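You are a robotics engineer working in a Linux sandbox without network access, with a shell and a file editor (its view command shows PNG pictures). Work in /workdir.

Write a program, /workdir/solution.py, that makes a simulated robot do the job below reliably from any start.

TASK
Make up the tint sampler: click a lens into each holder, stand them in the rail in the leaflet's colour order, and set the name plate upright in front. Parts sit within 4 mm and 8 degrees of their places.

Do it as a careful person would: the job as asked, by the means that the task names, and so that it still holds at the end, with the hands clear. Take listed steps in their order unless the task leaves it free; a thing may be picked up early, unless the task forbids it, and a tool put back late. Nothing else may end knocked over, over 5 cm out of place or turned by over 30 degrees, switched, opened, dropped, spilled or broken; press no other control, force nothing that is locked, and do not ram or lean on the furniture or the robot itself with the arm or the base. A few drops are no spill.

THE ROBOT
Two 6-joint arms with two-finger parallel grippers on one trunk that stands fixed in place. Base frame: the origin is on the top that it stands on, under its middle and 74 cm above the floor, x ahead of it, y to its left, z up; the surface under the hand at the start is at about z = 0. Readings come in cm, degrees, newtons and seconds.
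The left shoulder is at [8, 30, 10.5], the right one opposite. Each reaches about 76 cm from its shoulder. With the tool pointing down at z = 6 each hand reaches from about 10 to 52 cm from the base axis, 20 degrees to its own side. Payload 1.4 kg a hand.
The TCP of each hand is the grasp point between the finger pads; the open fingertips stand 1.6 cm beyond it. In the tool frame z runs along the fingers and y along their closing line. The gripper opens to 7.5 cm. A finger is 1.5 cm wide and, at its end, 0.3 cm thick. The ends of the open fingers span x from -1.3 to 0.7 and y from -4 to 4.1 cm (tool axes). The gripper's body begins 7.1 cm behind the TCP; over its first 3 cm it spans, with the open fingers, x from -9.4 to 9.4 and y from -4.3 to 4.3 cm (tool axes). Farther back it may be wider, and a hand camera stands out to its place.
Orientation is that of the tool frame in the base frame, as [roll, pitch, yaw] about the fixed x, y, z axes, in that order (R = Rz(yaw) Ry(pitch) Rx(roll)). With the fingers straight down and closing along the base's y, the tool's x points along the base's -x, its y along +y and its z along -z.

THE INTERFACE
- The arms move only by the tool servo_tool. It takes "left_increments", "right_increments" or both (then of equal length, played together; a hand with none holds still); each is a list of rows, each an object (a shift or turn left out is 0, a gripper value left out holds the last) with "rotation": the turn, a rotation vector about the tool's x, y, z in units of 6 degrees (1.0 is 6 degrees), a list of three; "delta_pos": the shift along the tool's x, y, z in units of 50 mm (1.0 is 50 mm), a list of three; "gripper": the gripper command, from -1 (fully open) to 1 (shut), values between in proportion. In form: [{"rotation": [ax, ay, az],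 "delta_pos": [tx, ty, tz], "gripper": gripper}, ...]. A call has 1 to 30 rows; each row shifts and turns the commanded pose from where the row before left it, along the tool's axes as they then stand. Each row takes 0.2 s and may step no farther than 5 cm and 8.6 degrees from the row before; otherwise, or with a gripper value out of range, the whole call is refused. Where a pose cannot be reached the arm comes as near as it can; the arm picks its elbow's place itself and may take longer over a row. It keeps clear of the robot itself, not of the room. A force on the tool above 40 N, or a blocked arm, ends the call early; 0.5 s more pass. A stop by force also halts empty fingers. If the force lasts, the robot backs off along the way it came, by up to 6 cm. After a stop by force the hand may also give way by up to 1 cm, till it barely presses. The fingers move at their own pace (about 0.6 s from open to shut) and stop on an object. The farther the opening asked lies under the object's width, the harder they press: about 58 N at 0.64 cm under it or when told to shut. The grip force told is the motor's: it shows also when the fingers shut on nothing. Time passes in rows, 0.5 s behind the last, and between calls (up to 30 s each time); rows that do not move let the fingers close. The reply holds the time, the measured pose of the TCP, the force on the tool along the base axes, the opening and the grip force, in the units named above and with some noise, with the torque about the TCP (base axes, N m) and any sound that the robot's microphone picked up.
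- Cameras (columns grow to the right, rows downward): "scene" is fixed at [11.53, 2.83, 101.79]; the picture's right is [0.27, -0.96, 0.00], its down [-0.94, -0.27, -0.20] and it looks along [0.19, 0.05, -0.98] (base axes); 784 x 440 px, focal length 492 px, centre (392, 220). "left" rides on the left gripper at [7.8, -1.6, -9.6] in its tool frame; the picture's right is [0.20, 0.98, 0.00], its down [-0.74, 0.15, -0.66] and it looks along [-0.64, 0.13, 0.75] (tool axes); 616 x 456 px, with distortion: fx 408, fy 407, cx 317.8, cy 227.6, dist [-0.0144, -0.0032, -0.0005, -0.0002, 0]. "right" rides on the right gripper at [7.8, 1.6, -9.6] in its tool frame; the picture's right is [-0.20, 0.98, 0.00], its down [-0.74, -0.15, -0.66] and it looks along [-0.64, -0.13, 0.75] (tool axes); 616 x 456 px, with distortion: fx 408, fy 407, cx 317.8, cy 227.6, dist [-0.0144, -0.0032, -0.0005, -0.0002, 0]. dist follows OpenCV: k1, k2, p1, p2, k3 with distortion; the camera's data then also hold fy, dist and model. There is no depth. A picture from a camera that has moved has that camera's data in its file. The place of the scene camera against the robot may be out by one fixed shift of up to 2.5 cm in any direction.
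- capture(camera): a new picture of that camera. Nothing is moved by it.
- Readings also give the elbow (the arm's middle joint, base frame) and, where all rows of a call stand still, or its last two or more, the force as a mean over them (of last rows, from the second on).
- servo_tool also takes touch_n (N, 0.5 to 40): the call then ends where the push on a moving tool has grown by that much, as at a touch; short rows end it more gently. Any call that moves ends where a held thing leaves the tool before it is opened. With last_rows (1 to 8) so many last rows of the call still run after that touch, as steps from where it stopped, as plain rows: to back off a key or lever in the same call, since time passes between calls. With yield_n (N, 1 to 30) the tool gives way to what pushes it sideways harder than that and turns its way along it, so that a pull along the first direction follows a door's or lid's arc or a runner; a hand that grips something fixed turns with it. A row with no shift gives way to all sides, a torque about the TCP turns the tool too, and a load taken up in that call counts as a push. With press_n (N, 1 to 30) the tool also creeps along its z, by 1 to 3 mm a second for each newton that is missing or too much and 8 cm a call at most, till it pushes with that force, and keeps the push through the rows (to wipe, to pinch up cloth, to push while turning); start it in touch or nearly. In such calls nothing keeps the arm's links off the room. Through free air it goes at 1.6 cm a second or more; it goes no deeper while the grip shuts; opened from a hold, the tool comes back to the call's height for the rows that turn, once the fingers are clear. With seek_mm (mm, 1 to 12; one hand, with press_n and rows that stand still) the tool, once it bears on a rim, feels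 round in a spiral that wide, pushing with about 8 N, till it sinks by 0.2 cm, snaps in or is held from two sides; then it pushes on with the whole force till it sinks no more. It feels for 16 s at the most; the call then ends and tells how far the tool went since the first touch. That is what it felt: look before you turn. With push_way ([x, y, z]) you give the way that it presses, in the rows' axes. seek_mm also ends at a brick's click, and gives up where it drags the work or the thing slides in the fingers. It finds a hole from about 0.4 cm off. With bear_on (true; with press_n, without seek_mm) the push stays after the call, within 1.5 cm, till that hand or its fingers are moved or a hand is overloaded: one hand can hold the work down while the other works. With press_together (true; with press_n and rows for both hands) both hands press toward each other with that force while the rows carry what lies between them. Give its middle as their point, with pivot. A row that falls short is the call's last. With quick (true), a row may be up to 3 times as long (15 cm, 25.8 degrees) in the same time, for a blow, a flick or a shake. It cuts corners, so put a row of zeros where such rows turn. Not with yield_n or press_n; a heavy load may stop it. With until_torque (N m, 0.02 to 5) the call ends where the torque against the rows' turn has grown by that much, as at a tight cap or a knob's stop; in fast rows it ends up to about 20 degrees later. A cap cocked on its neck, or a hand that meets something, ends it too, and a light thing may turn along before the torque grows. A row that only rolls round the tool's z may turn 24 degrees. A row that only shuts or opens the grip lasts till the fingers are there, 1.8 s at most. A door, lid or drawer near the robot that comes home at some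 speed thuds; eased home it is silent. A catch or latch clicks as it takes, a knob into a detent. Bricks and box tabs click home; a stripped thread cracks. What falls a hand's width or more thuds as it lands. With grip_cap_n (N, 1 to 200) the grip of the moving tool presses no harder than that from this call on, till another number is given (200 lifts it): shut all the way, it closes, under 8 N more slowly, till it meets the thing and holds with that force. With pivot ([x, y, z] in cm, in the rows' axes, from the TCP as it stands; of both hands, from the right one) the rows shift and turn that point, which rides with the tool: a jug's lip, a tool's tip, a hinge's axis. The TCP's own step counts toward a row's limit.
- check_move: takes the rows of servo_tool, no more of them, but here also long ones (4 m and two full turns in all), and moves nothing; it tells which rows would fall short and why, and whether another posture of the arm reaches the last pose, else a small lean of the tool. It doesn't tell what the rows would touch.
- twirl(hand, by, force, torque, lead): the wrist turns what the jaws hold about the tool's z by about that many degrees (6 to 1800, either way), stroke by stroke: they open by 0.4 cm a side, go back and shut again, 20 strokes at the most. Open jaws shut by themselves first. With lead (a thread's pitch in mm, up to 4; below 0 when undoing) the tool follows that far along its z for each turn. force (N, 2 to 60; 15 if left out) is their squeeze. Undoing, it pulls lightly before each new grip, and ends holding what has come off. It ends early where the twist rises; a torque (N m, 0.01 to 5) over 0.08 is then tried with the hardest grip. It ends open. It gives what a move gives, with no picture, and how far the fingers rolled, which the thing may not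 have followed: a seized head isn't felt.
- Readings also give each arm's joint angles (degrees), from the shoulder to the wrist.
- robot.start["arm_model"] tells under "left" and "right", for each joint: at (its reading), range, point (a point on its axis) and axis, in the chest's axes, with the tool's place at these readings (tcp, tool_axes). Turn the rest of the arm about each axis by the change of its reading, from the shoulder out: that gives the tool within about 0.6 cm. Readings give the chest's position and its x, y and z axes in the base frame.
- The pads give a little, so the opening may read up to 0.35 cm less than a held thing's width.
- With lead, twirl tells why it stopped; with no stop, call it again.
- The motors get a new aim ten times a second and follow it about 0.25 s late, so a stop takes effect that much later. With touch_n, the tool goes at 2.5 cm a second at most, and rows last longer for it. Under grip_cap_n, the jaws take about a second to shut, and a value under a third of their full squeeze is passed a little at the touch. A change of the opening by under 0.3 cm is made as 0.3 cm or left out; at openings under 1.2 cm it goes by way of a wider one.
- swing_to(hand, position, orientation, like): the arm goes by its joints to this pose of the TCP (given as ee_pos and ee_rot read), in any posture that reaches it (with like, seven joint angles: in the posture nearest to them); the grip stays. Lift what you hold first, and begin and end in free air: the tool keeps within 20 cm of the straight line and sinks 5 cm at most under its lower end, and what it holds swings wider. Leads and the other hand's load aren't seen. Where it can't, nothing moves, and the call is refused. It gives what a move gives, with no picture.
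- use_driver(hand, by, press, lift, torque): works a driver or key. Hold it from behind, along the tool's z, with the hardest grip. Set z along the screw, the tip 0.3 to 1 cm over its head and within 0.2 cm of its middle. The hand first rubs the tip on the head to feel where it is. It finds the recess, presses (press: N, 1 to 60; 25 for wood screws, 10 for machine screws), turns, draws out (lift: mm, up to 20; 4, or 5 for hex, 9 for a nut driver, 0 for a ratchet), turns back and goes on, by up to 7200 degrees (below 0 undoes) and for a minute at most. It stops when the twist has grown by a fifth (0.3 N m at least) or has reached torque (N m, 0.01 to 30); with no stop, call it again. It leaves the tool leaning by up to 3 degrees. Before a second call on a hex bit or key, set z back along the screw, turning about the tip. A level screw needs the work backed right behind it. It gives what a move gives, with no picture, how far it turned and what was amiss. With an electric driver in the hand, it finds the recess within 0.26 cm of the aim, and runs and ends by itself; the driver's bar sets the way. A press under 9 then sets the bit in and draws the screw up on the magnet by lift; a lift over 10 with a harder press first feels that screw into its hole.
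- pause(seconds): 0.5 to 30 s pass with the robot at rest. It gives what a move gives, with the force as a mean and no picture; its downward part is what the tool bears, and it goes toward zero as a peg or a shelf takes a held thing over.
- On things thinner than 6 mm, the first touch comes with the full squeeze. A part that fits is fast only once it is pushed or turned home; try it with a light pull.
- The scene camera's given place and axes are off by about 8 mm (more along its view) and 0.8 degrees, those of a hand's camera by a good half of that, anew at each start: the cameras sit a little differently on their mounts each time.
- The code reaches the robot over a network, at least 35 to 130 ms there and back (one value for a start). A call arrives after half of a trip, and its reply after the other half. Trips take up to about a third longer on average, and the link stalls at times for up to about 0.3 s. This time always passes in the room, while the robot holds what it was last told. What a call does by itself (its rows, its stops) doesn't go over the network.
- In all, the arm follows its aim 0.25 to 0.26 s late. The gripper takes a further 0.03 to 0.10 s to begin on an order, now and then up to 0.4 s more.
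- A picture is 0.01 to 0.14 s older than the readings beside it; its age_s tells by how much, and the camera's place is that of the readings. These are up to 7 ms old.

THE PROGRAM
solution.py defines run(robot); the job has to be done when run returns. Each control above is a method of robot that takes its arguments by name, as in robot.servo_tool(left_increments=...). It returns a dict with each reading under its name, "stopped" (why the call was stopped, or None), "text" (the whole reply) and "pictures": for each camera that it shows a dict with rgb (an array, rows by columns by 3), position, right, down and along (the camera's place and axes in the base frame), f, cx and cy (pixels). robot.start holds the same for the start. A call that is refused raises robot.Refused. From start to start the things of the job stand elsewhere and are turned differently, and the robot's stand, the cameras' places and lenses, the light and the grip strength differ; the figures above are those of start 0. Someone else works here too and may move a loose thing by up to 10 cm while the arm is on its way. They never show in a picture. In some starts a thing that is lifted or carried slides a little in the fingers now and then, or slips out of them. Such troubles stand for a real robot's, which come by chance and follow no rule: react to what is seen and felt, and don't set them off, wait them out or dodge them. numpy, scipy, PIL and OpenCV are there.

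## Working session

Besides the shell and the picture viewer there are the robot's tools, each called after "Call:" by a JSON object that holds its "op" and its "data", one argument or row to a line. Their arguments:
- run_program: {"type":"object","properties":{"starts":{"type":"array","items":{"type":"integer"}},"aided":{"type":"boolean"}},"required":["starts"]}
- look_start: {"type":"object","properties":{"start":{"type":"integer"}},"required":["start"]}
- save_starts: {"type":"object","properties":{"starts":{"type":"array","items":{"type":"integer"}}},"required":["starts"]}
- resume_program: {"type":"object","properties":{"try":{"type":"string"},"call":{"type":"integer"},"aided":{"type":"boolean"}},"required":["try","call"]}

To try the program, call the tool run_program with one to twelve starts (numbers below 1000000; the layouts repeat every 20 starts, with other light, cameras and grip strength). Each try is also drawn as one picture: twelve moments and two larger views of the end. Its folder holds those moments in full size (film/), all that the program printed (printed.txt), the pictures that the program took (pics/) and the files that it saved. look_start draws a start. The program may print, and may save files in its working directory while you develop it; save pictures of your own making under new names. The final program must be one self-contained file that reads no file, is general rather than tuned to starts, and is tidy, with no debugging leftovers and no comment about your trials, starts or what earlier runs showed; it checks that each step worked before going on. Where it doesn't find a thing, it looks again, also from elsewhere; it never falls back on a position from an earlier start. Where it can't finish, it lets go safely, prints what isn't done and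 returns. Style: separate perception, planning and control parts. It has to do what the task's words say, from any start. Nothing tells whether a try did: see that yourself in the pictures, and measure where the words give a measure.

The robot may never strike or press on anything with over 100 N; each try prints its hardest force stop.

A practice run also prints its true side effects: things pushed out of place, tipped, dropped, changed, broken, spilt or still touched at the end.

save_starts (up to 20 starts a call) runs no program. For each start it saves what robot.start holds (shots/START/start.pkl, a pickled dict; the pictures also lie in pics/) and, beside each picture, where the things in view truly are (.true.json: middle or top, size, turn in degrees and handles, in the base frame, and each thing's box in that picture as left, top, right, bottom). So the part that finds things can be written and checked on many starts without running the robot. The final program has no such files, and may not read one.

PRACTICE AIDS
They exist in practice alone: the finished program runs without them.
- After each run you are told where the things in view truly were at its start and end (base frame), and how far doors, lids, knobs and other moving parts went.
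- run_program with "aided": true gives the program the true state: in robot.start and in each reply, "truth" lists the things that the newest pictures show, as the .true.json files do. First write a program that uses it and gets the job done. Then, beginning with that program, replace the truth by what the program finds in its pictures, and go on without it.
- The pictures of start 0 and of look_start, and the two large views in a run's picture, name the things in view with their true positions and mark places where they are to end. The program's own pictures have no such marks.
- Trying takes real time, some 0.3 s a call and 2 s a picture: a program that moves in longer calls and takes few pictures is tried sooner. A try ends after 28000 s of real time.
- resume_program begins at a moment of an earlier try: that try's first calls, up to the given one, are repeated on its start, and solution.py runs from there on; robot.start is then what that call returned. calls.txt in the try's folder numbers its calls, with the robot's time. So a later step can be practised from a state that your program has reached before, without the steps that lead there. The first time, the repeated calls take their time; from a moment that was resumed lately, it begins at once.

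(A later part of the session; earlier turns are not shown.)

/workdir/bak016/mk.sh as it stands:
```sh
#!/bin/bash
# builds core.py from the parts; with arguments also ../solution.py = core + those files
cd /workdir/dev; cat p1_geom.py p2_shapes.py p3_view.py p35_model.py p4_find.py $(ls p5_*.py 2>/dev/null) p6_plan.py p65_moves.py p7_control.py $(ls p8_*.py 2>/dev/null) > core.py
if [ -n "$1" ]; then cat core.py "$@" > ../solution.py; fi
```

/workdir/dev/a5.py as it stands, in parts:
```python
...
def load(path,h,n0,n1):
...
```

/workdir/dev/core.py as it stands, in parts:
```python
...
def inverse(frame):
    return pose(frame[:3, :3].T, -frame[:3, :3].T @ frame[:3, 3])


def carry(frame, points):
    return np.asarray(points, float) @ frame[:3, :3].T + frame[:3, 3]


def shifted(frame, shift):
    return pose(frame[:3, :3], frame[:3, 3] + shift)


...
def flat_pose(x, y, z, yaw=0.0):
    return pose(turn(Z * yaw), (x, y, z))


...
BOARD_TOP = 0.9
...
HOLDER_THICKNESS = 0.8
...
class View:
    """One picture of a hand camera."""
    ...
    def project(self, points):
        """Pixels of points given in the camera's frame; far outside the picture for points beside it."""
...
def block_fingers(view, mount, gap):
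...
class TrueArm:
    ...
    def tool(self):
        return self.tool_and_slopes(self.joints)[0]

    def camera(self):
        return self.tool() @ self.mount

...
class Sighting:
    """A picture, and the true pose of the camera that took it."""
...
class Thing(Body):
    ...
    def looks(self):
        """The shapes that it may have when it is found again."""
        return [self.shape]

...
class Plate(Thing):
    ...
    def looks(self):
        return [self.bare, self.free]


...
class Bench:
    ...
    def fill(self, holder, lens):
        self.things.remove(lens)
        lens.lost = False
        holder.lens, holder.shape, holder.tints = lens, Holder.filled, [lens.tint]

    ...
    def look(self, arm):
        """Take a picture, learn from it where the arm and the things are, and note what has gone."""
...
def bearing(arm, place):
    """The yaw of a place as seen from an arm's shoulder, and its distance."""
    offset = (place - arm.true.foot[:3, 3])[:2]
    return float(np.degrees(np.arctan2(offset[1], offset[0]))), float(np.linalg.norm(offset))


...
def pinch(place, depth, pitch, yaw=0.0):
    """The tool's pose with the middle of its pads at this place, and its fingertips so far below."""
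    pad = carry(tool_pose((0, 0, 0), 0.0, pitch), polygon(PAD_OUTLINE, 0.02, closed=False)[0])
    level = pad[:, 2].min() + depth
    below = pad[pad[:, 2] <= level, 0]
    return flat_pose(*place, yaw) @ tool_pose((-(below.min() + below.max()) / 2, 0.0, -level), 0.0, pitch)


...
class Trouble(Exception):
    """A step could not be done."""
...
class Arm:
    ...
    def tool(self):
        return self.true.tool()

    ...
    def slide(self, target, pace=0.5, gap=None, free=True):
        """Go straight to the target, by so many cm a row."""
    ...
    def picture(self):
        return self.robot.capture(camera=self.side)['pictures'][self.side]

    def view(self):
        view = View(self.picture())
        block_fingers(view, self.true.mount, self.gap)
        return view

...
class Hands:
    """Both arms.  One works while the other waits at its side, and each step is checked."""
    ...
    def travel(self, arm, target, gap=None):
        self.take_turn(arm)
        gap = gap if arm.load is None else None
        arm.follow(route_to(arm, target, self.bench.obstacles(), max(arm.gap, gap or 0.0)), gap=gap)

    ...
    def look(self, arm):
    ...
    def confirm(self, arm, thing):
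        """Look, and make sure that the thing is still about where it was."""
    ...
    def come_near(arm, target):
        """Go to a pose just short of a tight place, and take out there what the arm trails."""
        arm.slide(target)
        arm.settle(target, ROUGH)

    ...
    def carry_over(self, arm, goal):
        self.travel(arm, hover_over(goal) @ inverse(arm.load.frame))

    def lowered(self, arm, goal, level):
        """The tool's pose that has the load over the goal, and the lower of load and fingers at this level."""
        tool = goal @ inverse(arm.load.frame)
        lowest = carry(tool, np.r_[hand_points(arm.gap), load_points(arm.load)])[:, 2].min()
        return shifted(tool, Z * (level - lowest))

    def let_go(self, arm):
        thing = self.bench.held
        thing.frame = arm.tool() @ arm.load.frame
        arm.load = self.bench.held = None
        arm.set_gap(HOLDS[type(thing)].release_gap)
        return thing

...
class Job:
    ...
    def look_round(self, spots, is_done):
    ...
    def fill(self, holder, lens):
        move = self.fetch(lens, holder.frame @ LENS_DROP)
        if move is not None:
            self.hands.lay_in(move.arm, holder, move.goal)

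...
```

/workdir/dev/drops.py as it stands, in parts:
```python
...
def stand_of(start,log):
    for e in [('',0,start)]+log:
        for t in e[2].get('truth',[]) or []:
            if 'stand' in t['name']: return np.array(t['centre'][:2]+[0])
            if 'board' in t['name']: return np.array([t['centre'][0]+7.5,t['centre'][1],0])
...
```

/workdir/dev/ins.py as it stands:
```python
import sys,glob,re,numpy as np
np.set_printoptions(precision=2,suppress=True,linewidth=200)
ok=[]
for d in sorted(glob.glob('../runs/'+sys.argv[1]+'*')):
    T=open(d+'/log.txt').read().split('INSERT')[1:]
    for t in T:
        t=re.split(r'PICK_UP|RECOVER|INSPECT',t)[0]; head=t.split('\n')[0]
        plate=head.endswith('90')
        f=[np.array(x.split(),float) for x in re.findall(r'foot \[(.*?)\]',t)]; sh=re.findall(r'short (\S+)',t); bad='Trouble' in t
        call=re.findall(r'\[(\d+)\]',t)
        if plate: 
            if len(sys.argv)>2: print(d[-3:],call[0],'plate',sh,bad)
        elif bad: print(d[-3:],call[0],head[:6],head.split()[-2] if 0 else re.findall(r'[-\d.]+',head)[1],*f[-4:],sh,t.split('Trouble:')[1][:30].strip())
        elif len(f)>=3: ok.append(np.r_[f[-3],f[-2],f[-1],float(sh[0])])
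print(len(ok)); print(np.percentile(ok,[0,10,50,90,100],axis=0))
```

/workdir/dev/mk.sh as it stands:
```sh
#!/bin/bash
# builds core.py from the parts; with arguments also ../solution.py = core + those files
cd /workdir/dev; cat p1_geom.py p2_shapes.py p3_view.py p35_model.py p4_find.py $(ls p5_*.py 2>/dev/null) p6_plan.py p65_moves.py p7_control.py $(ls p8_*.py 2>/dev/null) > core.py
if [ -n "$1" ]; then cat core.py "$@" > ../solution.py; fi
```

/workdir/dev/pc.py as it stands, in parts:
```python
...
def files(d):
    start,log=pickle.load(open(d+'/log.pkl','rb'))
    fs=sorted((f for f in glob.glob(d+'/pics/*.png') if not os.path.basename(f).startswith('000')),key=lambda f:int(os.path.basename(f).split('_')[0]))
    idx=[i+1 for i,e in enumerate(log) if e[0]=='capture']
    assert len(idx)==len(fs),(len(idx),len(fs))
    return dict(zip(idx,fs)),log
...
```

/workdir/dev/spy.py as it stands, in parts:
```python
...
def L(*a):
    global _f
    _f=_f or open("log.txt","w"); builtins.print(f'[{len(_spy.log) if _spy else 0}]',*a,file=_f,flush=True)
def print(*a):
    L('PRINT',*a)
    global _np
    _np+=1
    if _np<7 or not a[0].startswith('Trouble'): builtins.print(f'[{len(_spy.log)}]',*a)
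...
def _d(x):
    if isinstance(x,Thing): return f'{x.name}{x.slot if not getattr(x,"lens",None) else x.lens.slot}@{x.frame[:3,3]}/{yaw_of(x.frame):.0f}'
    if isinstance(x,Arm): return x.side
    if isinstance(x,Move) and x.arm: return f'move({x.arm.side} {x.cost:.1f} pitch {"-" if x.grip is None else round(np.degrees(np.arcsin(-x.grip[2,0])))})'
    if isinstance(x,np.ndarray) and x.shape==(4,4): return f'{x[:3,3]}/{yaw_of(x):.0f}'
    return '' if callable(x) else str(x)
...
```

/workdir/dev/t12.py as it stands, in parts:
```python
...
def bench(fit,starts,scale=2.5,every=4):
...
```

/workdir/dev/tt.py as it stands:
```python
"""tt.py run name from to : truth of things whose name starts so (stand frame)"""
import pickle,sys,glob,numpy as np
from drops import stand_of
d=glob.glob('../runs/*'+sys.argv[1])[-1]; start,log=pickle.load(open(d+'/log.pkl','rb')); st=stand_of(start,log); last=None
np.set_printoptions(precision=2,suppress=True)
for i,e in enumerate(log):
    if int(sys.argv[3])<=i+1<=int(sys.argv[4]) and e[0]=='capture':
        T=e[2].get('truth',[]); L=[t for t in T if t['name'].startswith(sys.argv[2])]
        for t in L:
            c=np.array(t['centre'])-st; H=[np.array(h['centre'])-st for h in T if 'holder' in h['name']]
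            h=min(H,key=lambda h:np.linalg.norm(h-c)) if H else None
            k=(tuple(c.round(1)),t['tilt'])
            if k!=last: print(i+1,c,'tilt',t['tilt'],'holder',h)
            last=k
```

```bash
cd /workdir/dev && export OMP_NUM_THREADS=1 OPENBLAS_NUM_THREADS=1; python3 li.py 026; python3 ins.py 026 p | tail -18; grep -h "Trouble" ../runs/026*/log.txt | sed 's/^\[[0-9]*\] //' | sort | uniq -c; grep -h "press 2[06]" ../runs/026_start2{37,38,39,40,41,42,43,44,45,46}/log.txt | awk '{print $3, $NF}' | sed 's/ .*\]$/ no/' | sort | uniq -c
```

```text
82
[[-0.17  0.14 -0.1  -0.1   0.    0.    0.  ]
 [-0.11  0.17  0.   -0.1   0.    0.    0.01]
 [-0.05  0.22  0.    0.    1.    0.    0.02]
 [-0.    0.26  0.1   0.09  2.    0.    0.04]
 [ 0.11  0.29  0.1   0.1   3.    0.    0.05]]
[ 7 37 45 16]
236 1122 plate ['0.14'] False
237 520 plate ['0.17'] False
238 529 plate ['0.04'] False
239 556 plate ['0.16'] False
240 509 plate ['-0.18'] False
241 569 plate ['0.06'] False
242 574 plate ['0.12'] False
243 564 plate ['-0.02'] False
244 526 plate ['0.07'] False
245 569 plate ['0.1'] False
246 493 plate ['0.02'] False
247 1257 plate ['0.1'] False
82
[[ 1.54 -0.16  0.04  1.26 -0.13 -0.23 -0.04 -0.12 -0.25 -0.1 ]
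 [ 1.79 -0.06  0.13  1.58 -0.06 -0.1   0.03 -0.07 -0.06  0.01]
 [ 2.02  0.    0.28  1.78  0.01 -0.05  0.23  0.    0.    0.12]
 [ 2.35  0.06  0.38  2.15  0.09  0.02  0.58  0.1   0.06  0.18]
 [ 2.52  0.13  0.46  2.44  0.12  0.08  1.45  0.13  0.1   0.35]]
      8 PRINT Trouble: something holds the right arm off its place.
      6 PRINT Trouble: the holder is not where it was.
      1 PRINT Trouble: the left arm stopped: stopped in row 1 (left hand): the held thing left the tool; the commanded pose is now the measured one.
      1 PRINT Trouble: the left arm stopped: stopped in row 10 (left hand): the held thing left the tool; the commanded pose is now the measured one.
      1 PRINT Trouble: the left arm stopped: stopped in row 6 (left hand): the held thing left the tool; the commanded pose is now the measured one.
      6 PRINT Trouble: the lens has not clicked.
      3 PRINT Trouble: the lens is not in its holder.
      4 PRINT Trouble: the lens is not to be found.
      3 PRINT Trouble: the lens is not where it was.
      8 PRINT Trouble: the right arm does not come to rest in its place.
      1 PRINT Trouble: the right arm stopped: stopped in row 4 (right hand): the held thing left the tool; the commanded pose is now the measured one.
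     39 20 snap
```

```bash
cd /workdir/dev && grep -n "held thing left" ../runs/02[0-46]*/log.txt | grep REPLY | cut -c1-90; for r in 026_start236; do grep -B6 -A12 "REPLY.*held thing left" ../runs/$r/log.txt | grep -v "placed\|settled" | sed 's/  */ /g' | cut -c1-140 | tail -34; done; cat keep.py
```

```text
../runs/024_start213/log.txt:238:[321] REPLY stopped in row 8 (right hand): the held thing
../runs/024_start217/log.txt:401:[481] REPLY stopped in row 8 (left hand): the held thing 
../runs/026_start236/log.txt:91:[119] REPLY stopped in row 6 (left hand): the held thing l
../runs/026_start236/log.txt:302:[388] REPLY stopped in row 1 (left hand): the held thing 
../runs/026_start236/log.txt:687:[987] REPLY stopped in row 10 (left hand): the held thing
../runs/026_start247/log.txt:66:[86] REPLY stopped in row 4 (right hand): the held thing l
[379] look left [-0.03 -0.01 -0. 0. -0.11 0.06] stand [ 0.09 -0.06] -0.1 0.82 34
[379] confirmed holder2@[-14.32 16.54 0.9 ]/-2 0.83 100 [-0.01 0.57 0.32]
[383] look left [-0.03 -0.01 0. 0.01 -0.07 0.01] stand [ 0.09 -0.06] -0.1 0.8 15
[383] confirmed holder2@[-14.32 16.55 0.9 ]/-2 0.82 100 [0.02 0.61 0.35]
[386] press 6 force [0.08 0.26 7.25] off [ 0.34 -0.04 -0. ] 
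[388] REPLY stopped in row 1 (left hand): the held thing left the tool; the commanded pose is now the measured one None
[388] PRINT Trouble: the left arm stopped: stopped in row 1 (left hand): the held thing left the tool; the commanded pose is now the measure
[388] RECOVER
[390] CLICK left holder2@[-14.32 16.55 0.9 ]/-2 [ 0.02 -0.01 2.46]/150
[392] look left [-0.02 -0.1 0.02 0.26 -0.02 0.13] stand [ 0.17 -0.01] -0.09 0.91 184 LOST holder2@[-14.32 16.55 0.9 ]/-2
[392] PRINT Trouble: the holder is not where it was.
[392] RECOVER
[394] FIND_AGAIN holder2@[-14.32 16.55 0.9 ]/-2
[396] look left [-0.02 0.07 0.02 -0.16 -0.02 -0.05] stand [ 0.17 -0.05] -0.08 0.91 258 LOST holder2@[-14.32 16.55 0.9 ]/-2
[398] recognise holderNone@[-14.22 15.6 0.9 ]/-1 0.87 [array([0.09, 0.08, 0.07], dtype=float32)] True
[398] look left [-0.02 0.01 -0. -0.04 -0.06 0.02] stand [ 0.16 -0.05] -0.09 0.9 216
[398] CLICK left holder2@[-14.22 15.6 0.9 ]/-1 [ 0.07 -0.05 2.57]/147
[400] look left [-0.08 0.01 0.01 -0. -0.16 0.02] stand [ 0.12 -0.03] -0.04 0.93 403
--
[976] PARK right
[980] look left [-0.06 0.03 0. -0.09 -0.14 0.04] stand [ 0.07 -0.05] -0.39 0.66 47 LOST lens2@[-11.9 16.7 3.5]/-29
[980] confirmed holder4@[-11.86 25.17 0.9 ]/3 0.89 98 [0.9 0.53 0.11]
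[984] look left [-0.09 -0.02 0. 0.05 -0.17 0.02] stand [ 0.07 -0.05] -0.39 0.7 20 LOST lens2@[-11.9 16.7 3.5]/-29
[984] confirmed holder4@[-11.85 25.21 0.9 ]/3 0.93 82 [0.84 0.48 0.07]
[987] REPLY stopped in row 10 (left hand): the held thing left the tool; the commanded pose is now the measured one None
[987] PRINT Trouble: the left arm stopped: stopped in row 10 (left hand): the held thing left the tool; the commanded pose is now the measur
[987] RECOVER
[989] FIND_AGAIN holder4@[-11.93 25.19 3.77]/3
[991] slot search holder4@[-11.93 25.19 3.77]/3 True [-15.99 30.97 8.47 1.57 45.33 3.31] 0.93 82
[991] look left [-0.02 -0.01 -0.01 0.03 -0.06 0.06] stand [ 0.08 -0.05] -0.36 0.85 209 LOST holder4@[-11.93 25.19 3.77]/3 LOST lens2@[-11.9 
[993] slot search holder4@[-11.93 25.19 3.77]/3 True [-16.01 30.97 8.49 1.57 45.33 3.32] 0.93 82
[993] recognise holderNone@[-12.47 25.23 0.9 ]/3 0.95 [array([0.89, 0.51, 0.09], dtype=float32)] True
[993] look left [-0.02 0. -0. -0.01 -0.06 0.03] stand [ 0.09 -0.06] -0.36 0.82 95 LOST lens2@[-11.9 16.7 3.5]/-29
[993] PICK_UP holder4@[-12.47 25.23 0.9 ]/3 move(left 0.7 pitch 0)

import io,os
def _shapes(job=None):
    d={'lens':Lens.bare,'holder':Holder.bare,'filled':Holder.filled,'plate':Plate.bare,'free':Plate.free}
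    return d
class _P(pickle.Pickler):
    def persistent_id(s,o):
        if isinstance(o,(StandShape,BoardShape)): return type(o).__name__
        if type(o).__name__ in('Spy','Fake'): return 'robot'
        for k,v in _shapes().items():
            if o is v: return k
def _keep(job,call,folder='.'):
    job.planner.strains={}
    b=io.BytesIO(); _P(b).dump(job); os.makedirs(folder+'/states',exist_ok=True); open(f'{folder}/states/{call}.pkl','wb').write(b.getvalue())
```

```bash
cd /workdir/dev && python3 tt.py 026_start236 pink 330 1300; python3 tt.py 026_start247 green 330 1400; python3 pc.py 026_start236 383 392 396 && cp m1.png m2.png && python3 pc.py 026_start247 91 93 95 97 110 117
```

```text
330 [-14.   17.3   1.7] tilt 10 holder [-17.   17.    1.3]
352 [-14.   17.2   1.8] tilt 14 holder [-17.   16.7   1.3]
356 [-13.9  17.2   1.8] tilt 14 holder [-17.   16.7   1.3]
369 [-14.4  17.    1.7] tilt 12 holder [-17.1  16.7   1.3]
377 [-14.4  17.    1.7] tilt 13 holder [-17.1  16.7   1.3]
392 [-14.4  15.2   3. ] tilt 86 holder [-17.   15.6   1.3]
396 [-18.6  18.5   9.9] tilt 90 holder [-17.1  15.7   1.3]
398 [-19.2  16.6  10.1] tilt 90 holder [-17.1  15.7   1.3]
400 [-13.   15.1   3.6] tilt 90 holder [-17.1  15.7   1.4]
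404 [-14.1  17.9  10.2] tilt 89 holder [-17.1  15.7   1.3]
406 [-14.2  16.6  10.1] tilt 89 holder [-17.1  15.7   1.3]
408 [-12.7  18.8  10.2] tilt 89 holder [-17.1  15.7   1.3]
410 [-10.9  13.1  10.2] tilt 89 holder [-14.8   8.3   1.3]
412 [-19.2  16.8  10.3] tilt 89 holder [-17.1  15.7   1.3]
414 [-16.7  22.5  10.1] tilt 89 holder [-14.8  25.1   1.3]
416 [-17.5  24.1  10.3] tilt 89 holder [-14.8  25.1   1.3]
418 [-16.5  10.3  10.3] tilt 89 holder [-14.8   8.3   1.3]
420 [-10.5  26.9  10.3] tilt 89 holder [-14.8  25.1   1.3]
422 [-19.2   6.9  10.2] tilt 89 holder [-14.8   8.3   1.3]
424 [-18.7  29.6  10.4] tilt 90 holder [-14.8  25.1   1.3]
426 [-16.3  31.7  10.4] tilt 89 holder [-14.8  25.1   1.3]
428 [-16.9   3.1   9.8] tilt 89 holder [-14.8   0.    1.3]
430 [-11.5  -0.3   3. ] tilt 89 holder [-14.8   0.    1.3]
434 [-13.8  17.8  10.3] tilt 89 holder [-17.1  15.7   1.3]
436 [-14.   16.5  10.2] tilt 89 holder [-17.1  15.7   1.3]
438 [-12.6  18.6  10.3] tilt 90 holder [-17.1  15.7   1.3]
440 [-11.   13.1  10.2] tilt 89 holder [-14.8   8.3   1.3]
442 [-19.1  16.8  10.3] tilt 89 holder [-17.1  15.7   1.3]
444 [-16.7  22.3  10.3] tilt 89 holder [-14.8  25.1   1.3]
446 [-17.7  24.1  10.4] tilt 90 holder [-14.8  25.1   1.3]
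448 [-16.4  10.1  10.3] tilt 89 holder [-14.8   8.3   1.3]
450 [-10.3  26.9  10.3] tilt 90 holder [-14.8  25.1   1.3]
452 [-19.1   6.7  10.3] tilt 89 holder [-14.8   8.3   1.3]
454 [-18.6  29.5  10.5] tilt 90 holder [-14.8  25.1   1.3]
456 [-16.5  31.9  10.4] tilt 89 holder [-14.8  25.1   1.3]
458 [-17.1   3.3   9.9] tilt 89 holder [-14.7   0.3   1.3]
460 [-5.5 31.4  9.7] tilt 90 holder [-14.8  25.1   1.3]
462 [-4.4 33.2  9.9] tilt 90 holder [-14.8  25.1   1.3]
464 [-15.9  38.   10.3] tilt 89 holder [-14.8  25.1   1.3]
466 [-17.8  -0.1   9.6] tilt 89 holder [-14.7   0.3   1.3]
468 [-4.4 33.7  9.9] tilt 89 holder [-14.8  25.1   1.3]
471 [-14.7  40.1   9.6] tilt 89 holder [-14.8  25.1   1.3]
481 [-14.8  40.1   9.6] tilt 89 holder [-14.8  25.1   1.3]
483 [-14.8  40.1   9.5] tilt 89 holder [-14.8  25.1   1.3]
499 [-14.9  40.1   9.5] tilt 89 holder [-14.8  25.1   1.3]
504 [-13.9  17.7  10.2] tilt 89 holder [-17.1  15.7   1.3]
506 [-14.2  16.4  10.2] tilt 89 holder [-17.1  15.7   1.3]
508 [-12.7  18.7  10.2] tilt 89 holder [-17.1  15.7   1.3]
510 [-11.   13.1  10.2] tilt 89 holder [-14.8   8.3   1.3]
512 [-19.   16.8  10.4] tilt 89 holder [-17.1  15.7   1.3]
514 [-16.7  22.3  10.3] tilt 89 holder [-14.8  25.1   1.3]
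516 [-17.6  24.2  10.4] tilt 89 holder [-14.8  25.1   1.3]
518 [-16.6  10.1  10.3] tilt 89 holder [-14.8   8.3   1.3]
520 [-10.4  26.7  10.3] tilt 89 holder [-14.8  25.1   1.3]
522 [-19.2   6.7  10.4] tilt 89 holder [-14.8   8.3   1.3]
524 [-18.8  29.5  10.5] tilt 89 holder [-14.8  25.1   1.3]
526 [-16.3  31.8  10.3] tilt 89 holder [-14.8  25.1   1.3]
528 [-16.9   3.1   9.7] tilt 89 holder [-14.7   0.3   1.3]
530 [-5.2 31.3  9.8] tilt 89 holder [-14.8  25.1   1.3]
532 [-4.5 33.2  9.8] tilt 89 holder [-14.8  25.1   1.3]
534 [-15.9  38.1  10.3] tilt 89 holder [-14.8  25.1   1.3]
536 [-17.9  -0.1   9.7] tilt 89 holder [-14.7   0.3   1.3]
538 [-4.2 33.5  9.9] tilt 89 holder [-14.8  25.1   1.3]
541 [-14.5  40.    9.5] tilt 89 holder [-14.8  25.1   1.3]
547 [-14.5  40.    9.4] tilt 89 holder [-14.8  25.1   1.3]
551 [-14.6  40.    9.4] tilt 89 holder [-14.8  25.1   1.3]
565 [-14.6  40.    9.3] tilt 89 holder [-14.8  25.1   1.3]
569 [-14.7  40.    9.3] tilt 89 holder [-14.8  25.1   1.3]
574 [-15.8  43.6   0.2] tilt 0 holder [-14.8  25.1   1.3]
337 [-14.6 -25.5   1.9] tilt 0 holder [-15.5 -25.5   1.3]
365 [-14.6 -25.6   1.9] tilt 1 holder [-15.5 -25.7   1.3]
378 [-14.6 -25.7   2. ] tilt 4 holder [-15.6 -25.7   1.3]
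391 [-14.6 -25.8   1.9] tilt 0 holder [-15.6 -25.8   1.3]
404 [-14.6 -25.8   1.9] tilt 1 holder [-15.6 -25.8   1.3]
409 [-14.6 -25.8   1.9] tilt 0 holder [-15.6 -25.8   1.3]
411 [-14.6 -25.9   1.9] tilt 2 holder [-15.6 -25.8   1.3]
416 [-14.6 -25.9   1.9] tilt 0 holder [-15.6 -25.8   1.3]
432 [-14.6 -25.9   2.3] tilt 16 holder [-15.6 -25.9   1.3]
445 [-14.7 -26.    2.3] tilt 15 holder [-15.6 -26.    1.3]
458 [-14.7 -26.1   2.3] tilt 16 holder [-15.6 -26.1   1.3]
471 [-14.7 -26.2   2.3] tilt 15 holder [-15.6 -26.2   1.3]
476 [-14.6 -26.2   1.9] tilt 0 holder [-15.6 -26.2   1.3]
478 [-14.6 -26.2   1.9] tilt 4 holder [-15.6 -26.2   1.3]
483 [-14.6 -26.2   1.9] tilt 0 holder [-15.7 -26.3   1.3]
499 [-14.6 -26.3   2. ] tilt 3 holder [-15.7 -26.3   1.3]
525 [-14.6 -26.4   1.9] tilt 1 holder [-15.7 -26.4   1.3]
538 [-14.6 -26.4   2. ] tilt 3 holder [-15.7 -26.4   1.3]
543 [-14.6 -26.4   1.9] tilt 0 holder [-15.7 -26.4   1.3]
546 [-14.6 -26.4   1.9] tilt 7 holder [-15.7 -26.4   1.3]
551 [-14.6 -26.4   1.9] tilt 0 holder [-15.7 -26.4   1.3]
567 [-14.6 -26.4   2. ] tilt 3 holder [-15.7 -26.4   1.3]
580 [-14.6 -26.4   2. ] tilt 4 holder [-15.7 -26.5   1.3]
593 [-14.6 -26.5   2. ] tilt 4 holder [-15.7 -26.5   1.3]
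606 [-14.6 -26.5   2. ] tilt 3 holder [-15.7 -26.5   1.3]
611 [-14.6 -26.5   1.9] tilt 0 holder [-15.7 -26.5   1.3]
634 [-14.7 -26.5   2. ] tilt 2 holder [-15.8 -26.6   1.3]
647 [-14.7 -26.5   2. ] tilt 3 holder [-15.9 -26.6   1.3]
660 [-14.8 -26.5   2. ] tilt 3 holder [-15.9 -26.6   1.3]
678 [-14.8 -26.5   1.9] tilt 0 holder [-15.9 -26.6   1.3]
685 [-16.6 -27.1   1.9] tilt 0 holder [-16.1 -26.6   1.3]
```

View /workdir/dev/m1.png

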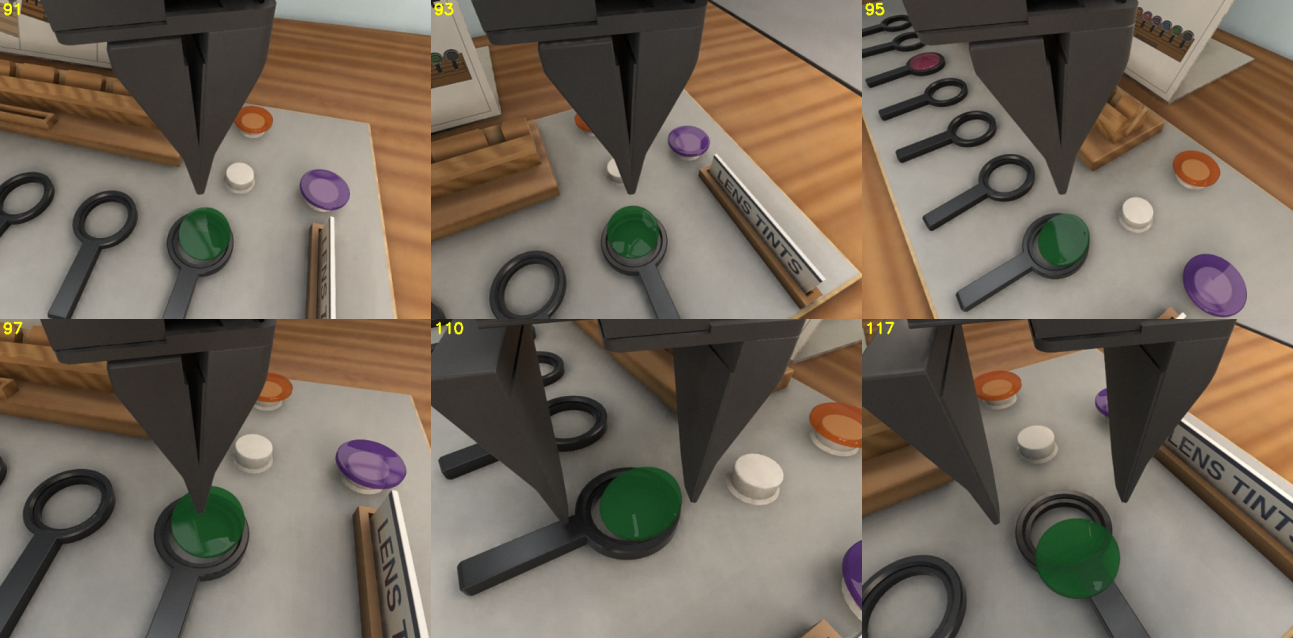

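```bash
cd /workdir/dev && cat > tiltdata.py <<'E'

# practice only: let lenses fall on the rings, and look at them
_rng=None
def _lay_in(s,arm,holder,goal):
    global _rng
    _rng=_rng or np.random.default_rng(int(abs(_spy.start['left_ee_pos'][2])*1000))
    s.carry_over(arm,goal); s.confirm(arm,holder)
    r=_rng.choice([0.3,0.4,0.5,0.6,0.8,1.1,1.6,2.4]); a=_rng.uniform(0,6.283); h=_rng.uniform(0.8,2.5)
    s.come_near(arm,shifted(s.lowered(arm,goal,BOARD_TOP+HOLDER_THICKNESS+h),r*np.array([np.cos(a),np.sin(a),0])))
    lens=s.bench.held; L('DROP',_d(lens),'at',_d(arm.tool()@arm.load.frame),'path',0,'off',r,h,'tint',lens.tint)
    s.bench.fill(holder,s.let_go(arm)); holder.clicked=True; holder.troubles=100
    arm.slide(shifted(arm.tool(),2*Z))
    p=holder.frame[:3,3]
    _job.look_round([(arm,(p[0],p[1]*arm.outward,sw)) for sw in (0,40,-40)],lambda:False)
    t=holder.frame@flat_pose(0,0,0.9,bearing(arm,p)[0]+_rng.uniform(-50,50))@pinch((0,0,0),0.0,0)
    s.travel(arm,shifted(t,3*Z),6.0); s.look(arm); arm.slide(shifted(t,0.8*Z)); s.look(arm); arm.slide(shifted(t,3*Z))
    holder.lost=False
Hands.lay_in=_lay_in
_ns=Job.next_step
def _ns2(s):
    r=_ns(s)
    if r is None or isinstance(r[1],Plate): raise Trouble('enough')
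    return r
Job.next_step=_ns2
E
./mk.sh spy.py tiltdata.py; python3 - <<'E'
import pickle
s,log=pickle.load(open('/workdir/runs/026_start236/log.pkl','rb'))
print([t for t in log[125][2]['truth'] if 'pink' in t['name']])
E
```

```text
[{'name': 'pink lens', 'centre': [31.7, 13.4, 1.7], 'size': [4.2, 4.2, 0.4], 'yaw': -109.0, 'tilt': 14, 'foot_top_z': [0.8, 2.6]}]
```

Call:
{"op": "run_program", "data": {
  "starts": [248,249,250,251,252,253],
  "aided": true
}}

```text
start 248: the program ran to its end; ended at 486 s after 245 calls; force stops 0; side effects: none; picture: runs/027_start248/film.png
truly, at the start (base frame, cm): black lens holder middle [28.7, 27.1, 1.3], turned -87.0 degrees; black lens holder middle [28.7, 19.0, 1.3], turned -94.0 degrees; black lens holder middle [28.7, 10.3, 1.3], turned -88.0 degrees; black lens holder middle [28.7, -6.3, 1.3], turned -93.0 degrees; black lens holder middle [30.4, -13.9, 1.3], turned 94.0 degrees; black lens holder middle [28.7, -23.1, 1.3], turned -92.0 degrees; cream name plate middle [28.5, -32.5, 2.6], turned 0.0 degrees; yellow lens middle [46.0, 36.5, 2.3], turned -90.0 degrees; orange lens middle [46.0, -25.0, 2.3], turned -90.0 degrees; pink lens middle [38.5, 29.0, 2.3], turned -90.0 degrees; purple lens middle [38.5, -32.5, 2.3], turned -90.0 degrees; blue lens middle [46.0, 29.0, 2.3], turned -90.0 degrees; green lens middle [38.5, -25.0, 2.3], turned -90.0 degrees; grey lens middle [38.5, 36.5, 2.3], turned -90.0 degrees; oak sample stand middle [43.5, 2.0, 3.5], turned -90.0 degrees; lens sample board middle [36.0, 2.0, 1.1], turned -90.0 degrees
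truly, at the end (base frame, cm): black lens holder middle [28.7, 19.0, 1.3], turned -94.0 degrees; black lens holder middle [28.7, 10.3, 1.3], turned -88.0 degrees; black lens holder middle [28.7, 2.0, 1.3], turned -90.0 degrees; black lens holder middle [28.7, -6.3, 1.3], turned -93.0 degrees; black lens holder middle [30.4, -13.9, 1.3], turned 94.0 degrees; black lens holder middle [28.7, -23.1, 1.3], turned -92.0 degrees; cream name plate middle [28.5, -32.5, 2.6], turned 0.0 degrees; yellow lens middle [31.4, 10.0, 1.7], turned -137.0 degrees; orange lens middle [31.7, -6.3, 1.7], turned -55.0 degrees; purple lens middle [27.9, -13.3, 1.8], turned -48.0 degrees; green lens middle [32.8, -24.1, 1.9], turned -84.0 degrees; grey lens middle [31.5, 1.6, 1.7], turned -151.0 degrees; lens sample board middle [36.0, 2.0, 1.1], turned -90.0 degrees; oak sample stand middle [43.5, 2.0, 3.5], turned -90.0 degrees
[240] Trouble: the right arm has no clear way to [-15.7 -16.1   6.3].
[242] Trouble: enough.
[245] Not done: 7 holders are not in the rail; 1 name plate is not in its place.

start 249: the program ran to its end; ended at 491 s after 256 calls; force stops 0; side effects: none; picture: runs/027_start249/film.png
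truly, at the start (base frame, cm): black lens holder middle [23.7, 12.1, 1.3], turned -87.0 degrees; black lens holder middle [23.7, 4.0, 1.3], turned -94.0 degrees; black lens holder middle [23.7, -4.7, 1.3], turned -88.0 degrees; black lens holder middle [23.7, -13.0, 1.3], turned -90.0 degrees; black lens holder middle [23.8, -20.4, 1.3], turned 82.0 degrees; black lens holder middle [23.7, -30.0, 1.3], turned -86.0 degrees; black lens holder middle [23.7, -38.1, 1.3], turned -92.0 degrees; cream name plate middle [23.5, -47.5, 2.6], turned 0.0 degrees; yellow lens middle [41.0, 21.5, 2.3], turned -90.0 degrees; orange lens middle [41.0, -40.0, 2.3], turned -90.0 degrees; purple lens middle [33.5, -47.5, 2.3], turned -90.0 degrees; blue lens middle [41.0, 14.0, 2.3], turned -90.0 degrees; green lens middle [33.5, -40.0, 2.3], turned -90.0 degrees; grey lens middle [33.5, 21.5, 2.3], turned -90.0 degrees; oak sample stand middle [38.5, -13.0, 3.5], turned -90.0 degrees; lens sample board middle [31.0, -13.0, 1.1], turned -90.0 degrees
truly, at the end (base frame, cm): black lens holder middle [23.7, 12.1, 1.3], turned -87.0 degrees; black lens holder middle [23.7, 4.0, 1.3], turned -94.0 degrees; black lens holder middle [23.7, -4.7, 1.3], turned -88.0 degrees; black lens holder middle [23.7, -13.0, 1.3], turned -90.0 degrees; black lens holder middle [23.8, -20.4, 1.3], turned 82.0 degrees; black lens holder middle [23.7, -30.0, 1.3], turned -86.0 degrees; black lens holder middle [23.7, -38.1, 1.3], turned -92.0 degrees; cream name plate middle [23.5, -47.5, 2.6], turned 0.0 degrees; yellow lens middle [26.4, 3.8, 1.7], turned -131.0 degrees; orange lens middle [21.1, -20.6, 1.7], turned -68.0 degrees; purple lens middle [26.0, -30.0, 1.7], turned -56.0 degrees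; blue lens middle [26.7, -4.7, 1.8], turned -127.0 degrees; green lens middle [26.0, -38.2, 1.7], turned -90.0 degrees; grey lens middle [27.4, -11.6, 1.9], turned -140.0 degrees; lens sample board middle [31.0, -13.0, 1.1], turned -90.0 degrees; oak sample stand middle [38.5, -13.0, 3.5], turned -90.0 degrees
[105] Trouble: the left arm has no clear way to [-12.   16.7   6.3].
[194] Trouble: the left arm has no clear way to [-12.   -0.    6.3].
[251] Trouble: the right arm has no clear way to [-17.2  -7.    6.3].
[253] Trouble: enough.
[256] Not done: 7 holders are not in the rail; 1 name plate is not in its place.

start 250: the program ran to its end; ended at 481 s after 246 calls; force stops 0; side effects: none; picture: runs/027_start250/film.png
truly, at the start (base frame, cm): black lens holder middle [28.7, 24.0, 1.3], turned 75.0 degrees; black lens holder middle [28.7, 14.0, 1.3], turned -94.0 degrees; black lens holder middle [28.7, 5.3, 1.3], turned -88.0 degrees; black lens holder middle [28.7, -3.0, 1.3], turned -90.0 degrees; black lens holder middle [28.7, -11.3, 1.3], turned -93.0 degrees; black lens holder middle [28.7, -20.0, 1.3], turned -86.0 degrees; black lens holder middle [28.7, -28.1, 1.3], turned -92.0 degrees; cream name plate middle [28.5, -37.5, 2.6], turned 0.0 degrees; yellow lens middle [46.0, 31.5, 2.3], turned -90.0 degrees; orange lens middle [46.0, -30.0, 2.3], turned -90.0 degrees; pink lens middle [38.5, 24.0, 2.3], turned -90.0 degrees; purple lens middle [38.5, -37.5, 2.3], turned -90.0 degrees; blue lens middle [46.0, 24.0, 2.3], turned -90.0 degrees; green lens middle [38.5, -30.0, 2.3], turned -90.0 degrees; grey lens middle [38.5, 31.5, 2.3], turned -90.0 degrees; oak sample stand middle [43.5, -3.0, 3.5], turned -90.0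 degrees
truly, at the end (base frame, cm): black lens holder middle [28.7, 24.0, 1.3], turned 75.0 degrees; black lens holder middle [28.7, 14.0, 1.3], turned -94.0 degrees; black lens holder middle [28.7, 5.3, 1.3], turned -88.0 degrees; black lens holder middle [28.7, -3.0, 1.3], turned -90.0 degrees; black lens holder middle [28.7, -11.3, 1.3], turned -93.0 degrees; black lens holder middle [28.7, -20.0, 1.3], turned -86.0 degrees; black lens holder middle [28.7, -28.1, 1.3], turned -92.0 degrees; cream name plate middle [28.5, -37.5, 2.6], turned 0.0 degrees; yellow lens middle [30.3, 3.4, 1.9], turned -138.0 degrees; orange lens middle [30.2, -9.4, 1.9], turned -53.0 degrees; pink lens middle [31.9, 13.8, 1.7], turned -111.0 degrees; purple lens middle [31.7, -28.5, 1.7], turned -67.0 degrees; blue lens middle [32.8, -1.8, 1.9], turned -135.0 degrees; green lens middle [31.0, -19.5, 1.7], turned -69.0 degrees; grey lens middle [25.5, 24.5, 1.7], turned -107.0 degrees; lens sample board middle [36.0, -3.0, 1.1], turned -90.0 degrees
[241] Trouble: the left arm has no clear way to [-17.4  27.6   6.3].
[243] Trouble: enough.
[246] Not done: 7 holders are not in the rail; 1 name plate is not in its place.

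start 251: the program ran to its end; ended at 494 s after 252 calls; force stops 0; side effects: none; picture: runs/027_start251/film.png
truly, at the start (base frame, cm): black lens holder middle [23.7, 22.1, 1.3], turned -87.0 degrees; black lens holder middle [23.7, 14.0, 1.3], turned -94.0 degrees; black lens holder middle [23.7, 5.3, 1.3], turned -88.0 degrees; black lens holder middle [23.7, -3.0, 1.3], turned -90.0 degrees; black lens holder middle [23.7, -20.0, 1.3], turned -86.0 degrees; black lens holder middle [23.7, -28.1, 1.3], turned -92.0 degrees; cream name plate middle [23.5, -37.5, 2.6], turned 0.0 degrees; yellow lens middle [41.0, 31.5, 2.3], turned -90.0 degrees; orange lens middle [41.0, -30.0, 2.3], turned -90.0 degrees; purple lens middle [33.5, -37.5, 2.3], turned -90.0 degrees; blue lens middle [41.0, 24.0, 2.3], turned -90.0 degrees; green lens middle [33.5, -30.0, 2.3], turned -90.0 degrees; grey lens middle [33.5, 31.5, 2.3], turned -90.0 degrees; oak sample stand middle [38.5, -3.0, 3.5], turned -90.0 degrees; lens sample board middle [31.0, -3.0, 1.1], turned -90.0 degrees; tint sampler leaflet middle [60.3, 4.6, 13.3], turned -91.0 degrees
truly, at the end (base frame, cm): black lens holder middle [23.7, 22.1, 1.3], turned -87.0 degrees; black lens holder middle [23.7, 14.0, 1.3], turned -94.0 degrees; black lens holder middle [23.7, 5.3, 1.3], turned -88.0 degrees; black lens holder middle [23.7, -3.0, 1.3], turned -90.0 degrees; black lens holder middle [23.7, -11.3, 1.3], turned -93.0 degrees; black lens holder middle [23.7, -20.0, 1.3], turned -86.0 degrees; black lens holder middle [23.7, -28.1, 1.3], turned -92.0 degrees; cream name plate middle [23.5, -37.5, 2.6], turned 0.0 degrees; yellow lens middle [26.4, 22.5, 1.8], turned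 -116.0 degrees; orange lens middle [26.3, -28.5, 1.7], turned -88.0 degrees; pink lens middle [26.9, 13.8, 1.7], turned -122.0 degrees; purple lens middle [26.7, -19.4, 1.7], turned -50.0 degrees; blue lens middle [27.1, 5.0, 1.8], turned -132.0 degrees; green lens middle [26.6, -11.8, 1.7], turned -57.0 degrees; grey lens middle [27.5, -1.8, 1.9], turned -152.0 degrees; lens sample board middle [31.0, -3.0, 1.1], turned -90.0 degrees
[249] Trouble: enough.
[252] Not done: 7 holders are not in the rail; 1 name plate is not in its place.

start 252: the program ran to its end; ended at 465 s after 244 calls; force stops 0; side effects: none; picture: runs/027_start252/film.png
truly, at the start (base frame, cm): black lens holder middle [27.5, 18.2, 1.3], turned 117.0 degrees; black lens holder middle [28.7, 9.0, 1.3], turned -94.0 degrees; black lens holder middle [28.7, 0.3, 1.3], turned -88.0 degrees; black lens holder middle [28.7, -8.0, 1.3], turned -90.0 degrees; black lens holder middle [28.7, -16.3, 1.3], turned -93.0 degrees; black lens holder middle [28.7, -25.0, 1.3], turned -86.0 degrees; black lens holder middle [28.7, -33.1, 1.3], turned -92.0 degrees; cream name plate middle [28.5, -42.5, 2.6], turned 0.0 degrees; yellow lens middle [46.0, 26.5, 2.3], turned -90.0 degrees; orange lens middle [46.0, -35.0, 2.3], turned -90.0 degrees; pink lens middle [38.5, 19.0, 2.3], turned -90.0 degrees; purple lens middle [38.5, -42.5, 2.3], turned -90.0 degrees; blue lens middle [46.0, 19.0, 2.3], turned -90.0 degrees; green lens middle [38.5, -35.0, 2.3], turned -90.0 degrees; grey lens middle [38.5, 26.5, 2.3], turned -90.0 degrees; oak sample stand middle [43.5, -8.0, 3.5], turned -90.0 degrees
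truly, at the end (base frame, cm): black lens holder middle [27.5, 18.2, 1.3], turned 117.0 degrees; black lens holder middle [28.7, 8.8, 1.3], turned -96.0 degrees; black lens holder middle [28.7, 0.3, 1.3], turned -88.0 degrees; black lens holder middle [28.7, -8.0, 1.3], turned -90.0 degrees; black lens holder middle [28.7, -16.3, 1.3], turned -93.0 degrees; black lens holder middle [28.6, -24.9, 1.3], turned -86.0 degrees; black lens holder middle [28.7, -33.1, 1.3], turned -92.0 degrees; cream name plate middle [28.5, -42.5, 2.6], turned 0.0 degrees; yellow lens middle [31.4, 8.5, 1.7], turned -126.0 degrees; orange lens middle [31.3, -13.6, 1.8], turned -51.0 degrees; pink lens middle [23.6, 17.6, 1.9], turned -108.0 degrees; purple lens middle [31.2, -24.7, 1.7], turned -50.0 degrees; blue lens middle [30.7, -7.4, 1.8], turned -128.0 degrees; green lens middle [31.5, -32.9, 1.7], turned -91.0 degrees; grey lens middle [29.9, 0.4, 1.9], turned -131.0 degrees; lens sample board middle [36.0, -8.0, 1.1], turned -90.0 degrees
[216] Trouble: the left arm has no clear way to [-12.1  -0.1   6.3].
[239] Trouble: the left arm has no clear way to [-18.5  25.    6.3].
[241] Trouble: enough.
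[244] Not done: 7 holders are not in the rail; 1 name plate is not in its place.

start 253: the program ran to its end; ended at 500 s after 246 calls; force stops 0; side effects: none; picture: runs/027_start253/film.png
truly, at the start (base frame, cm): black lens holder middle [28.7, 22.1, 1.3], turned -87.0 degrees; black lens holder middle [28.7, 14.0, 1.3], turned -94.0 degrees; black lens holder middle [28.7, 5.3, 1.3], turned -88.0 degrees; black lens holder middle [28.7, -3.0, 1.3], turned -90.0 degrees; black lens holder middle [28.7, -11.3, 1.3], turned -93.0 degrees; black lens holder middle [28.7, -20.0, 1.3], turned -86.0 degrees; black lens holder middle [28.7, -28.1, 1.3], turned -92.0 degrees; cream name plate middle [28.5, -37.5, 2.6], turned 0.0 degrees; yellow lens middle [46.0, 31.5, 2.3], turned -90.0 degrees; orange lens middle [46.0, -30.0, 2.3], turned -90.0 degrees; pink lens middle [38.5, 24.0, 2.3], turned -90.0 degrees; purple lens middle [38.5, -37.5, 2.3], turned -90.0 degrees; blue lens middle [46.0, 24.0, 2.3], turned -90.0 degrees; green lens middle [38.5, -30.0, 2.3], turned -90.0 degrees; grey lens middle [38.5, 31.5, 2.3], turned -90.0 degrees; oak sample stand middle [43.5, -3.0, 3.5], turned -90.0 degrees
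truly, at the end (base frame, cm): black lens holder middle [28.7, 22.1, 1.3], turned -87.0 degrees; black lens holder middle [28.7, 14.0, 1.3], turned -94.0 degrees; black lens holder middle [28.7, 5.3, 1.3], turned -88.0 degrees; black lens holder middle [28.7, -3.0, 1.3], turned -90.0 degrees; black lens holder middle [28.7, -11.3, 1.3], turned -93.0 degrees; black lens holder middle [28.7, -20.0, 1.3], turned -86.0 degrees; black lens holder middle [28.7, -28.1, 1.3], turned -92.0 degrees; cream name plate middle [28.5, -37.5, 2.6], turned 0.0 degrees; yellow lens middle [31.7, 13.5, 1.7], turned -126.0 degrees; orange lens middle [30.9, -11.4, 1.7], turned -56.0 degrees; pink lens middle [30.9, 22.7, 1.8], turned -99.0 degrees; purple lens middle [30.7, -29.7, 1.9], turned -71.0 degrees; blue lens middle [31.7, 5.3, 1.7], turned -123.0 degrees; green lens middle [31.0, -19.7, 1.7], turned -67.0 degrees; grey lens middle [31.8, -3.3, 1.7], turned -149.0 degrees; lens sample board middle [36.0, -3.0, 1.1], turned -90.0 degrees
[243] Trouble: enough.
[246] Not done: 7 holders are not in the rail; 1 name plate is not in its place.
```

```bash
cd /workdir/dev && export OMP_NUM_THREADS=1 OPENBLAS_NUM_THREADS=1; cat > ringcases.py <<'E'
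import sys,glob,pickle,re,numpy as np,pc,core as S,drops
np.set_printoptions(precision=2,suppress=True,linewidth=200)
COL='yellow orange pink purple blue green grey'.split()
def cases(run='027'):
  for d in sorted(glob.glob('../runs/'+run+'*')):
    F,log=pc.files(d); start=pickle.load(open(d+'/log.pkl','rb'))[0]; st=drops.stand_of(start,log); R=pickle.load(open(d+'/looks.pkl','rb'))
    L=[l for l in open(d+'/log.txt') if 'DROP' in l]
    for l in L:
        m=re.match(r'\[(\d+)\] DROP lens(\S)@.* at \[(.*?)\].* off (\S+) (\S+) tint \[(.*?)\]',l)
        c=int(m[1]); at=np.array(m[3].split(),float); col=COL[int(m[2])]
        T=next(e[2]['truth'] for e in log[c+2:c+40] if e[0]=='capture' and any(t['name'].startswith(col) for t in e[2]['truth']))
        t=next(t for t in T if t['name'].startswith(col)); true=np.array(t['centre'])-st
        rs=[r for r in R if r['call']>c and r['ok']][:5]; rs=[r for i,r in enumerate(rs) if r['held'] is None and np.linalg.norm(r['tool'][:2,3]-at[:2])<(9 if i<3 else 1.5+float(m[4]))]
        ring=min((x[1] for x in rs[0]['things'] if x[0]=='holder'),key=lambda f:np.linalg.norm(f[:2,3]-at[:2]))
        H=[(np.array(h['centre'])-st,h['yaw']) for h in T if 'holder' in h['name']]
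        hc,hy=min(H,key=lambda h:np.linalg.norm(h[0][:2]-S.carry(ring,[-2.67,0,0])[:2])); tr=hc[:2]+2.67*ring[:2,0]
        yield dict(run=d[-3:],F=F,log=log,c=c,col=col,at=at,true=true,tilt=t['tilt'],rs=rs,ring=ring,off=true[:2]-tr,tint=np.array(m[6].split(),float),asked=float(m[4]))
def sighting(k,r):
    v=S.View(pc.picture(k['F'],k['log'],r['call'])); S.block_fingers(v,r['mount'],r['gap']); return S.Sighting(v,r['tool']@r['mount'])
if __name__=='__main__':
    import cv2,mont
    C=sorted(cases(),key=lambda k:np.linalg.norm(k['off'])); ims=[]
    print('; '.join(f"{k['run']} {k['col'][:4]} d{np.linalg.norm(k['off']):.2f} z{k['true'][2]:.1f} t{k['tilt']}" for k in C))
    for k in C:
        if k['col']=='grey':
            row=[]
            for r in k['rs']:
                g=sighting(k,r); u=g.view.project(S.carry(S.inverse(g.camera),k['true'])).astype(int); h=int(1500/np.linalg.norm(g.camera[:3,3]-k['true']))
                row.append(cv2.resize(cv2.getRectSubPix(g.view.rgb,(2*h,2*h),(float(u[0]),float(u[1])))[::-1,::-1,::-1],(200,200)))
            ims.append(np.hstack(row+[np.zeros((200,200,3),np.uint8)]*(5-len(row))))
    cv2.imwrite('m1.png',np.vstack(ims))
E
python3 ringcases.py
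```

```text
249 yell d0.04 z1.7 t0; 252 yell d0.06 z1.7 t0; 252 purp d0.06 z1.7 t0; 251 yell d0.26 z1.8 t3; 251 oran d0.32 z1.7 t7; 252 gree d0.32 z1.7 t8; 253 blue d0.35 z1.7 t8; 249 blue d0.35 z1.7 t7; 248 oran d0.37 z1.7 t8; 249 gree d0.37 z1.7 t10; 253 gree d0.38 z1.7 t9; 248 yell d0.40 z1.7 t10; 249 purp d0.41 z1.7 t10; 248 grey d0.42 z1.7 t10; 251 gree d0.42 z1.7 t10; 250 purp d0.45 z1.7 t11; 253 yell d0.46 z1.7 t9; 248 blue d0.47 z1.7 t14; 253 oran d0.47 z1.7 t14; 250 gree d0.47 z1.7 t11; 253 grey d0.53 z1.7 t11; 251 purp d0.53 z1.7 t11; 250 pink d0.54 z1.7 t13; 251 pink d0.54 z1.7 t15; 249 oran d0.58 z1.7 t15; 248 pink d0.62 z1.8 t13; 250 grey d0.64 z1.7 t14; 253 pink d0.65 z1.8 t20; 248 purp d0.74 z1.8 t20; 251 blue d0.83 z1.8 t16; 252 blue d0.90 z1.8 t22; 252 grey d1.47 z1.9 t0; 253 purp d1.64 z1.9 t0; 251 grey d1.65 z1.9 t0; 252 pink d1.66 z1.9 t0; 248 gree d1.69 z1.9 t0; 249 grey d1.73 z1.9 t0; 250 blue d1.87 z1.9 t0; 250 yell d2.27 z1.9 t0; 250 oran d2.35 z1.9 t0; 249 pink d2.65 z1.9 t23; 252 oran d2.84 z1.8 t20
```

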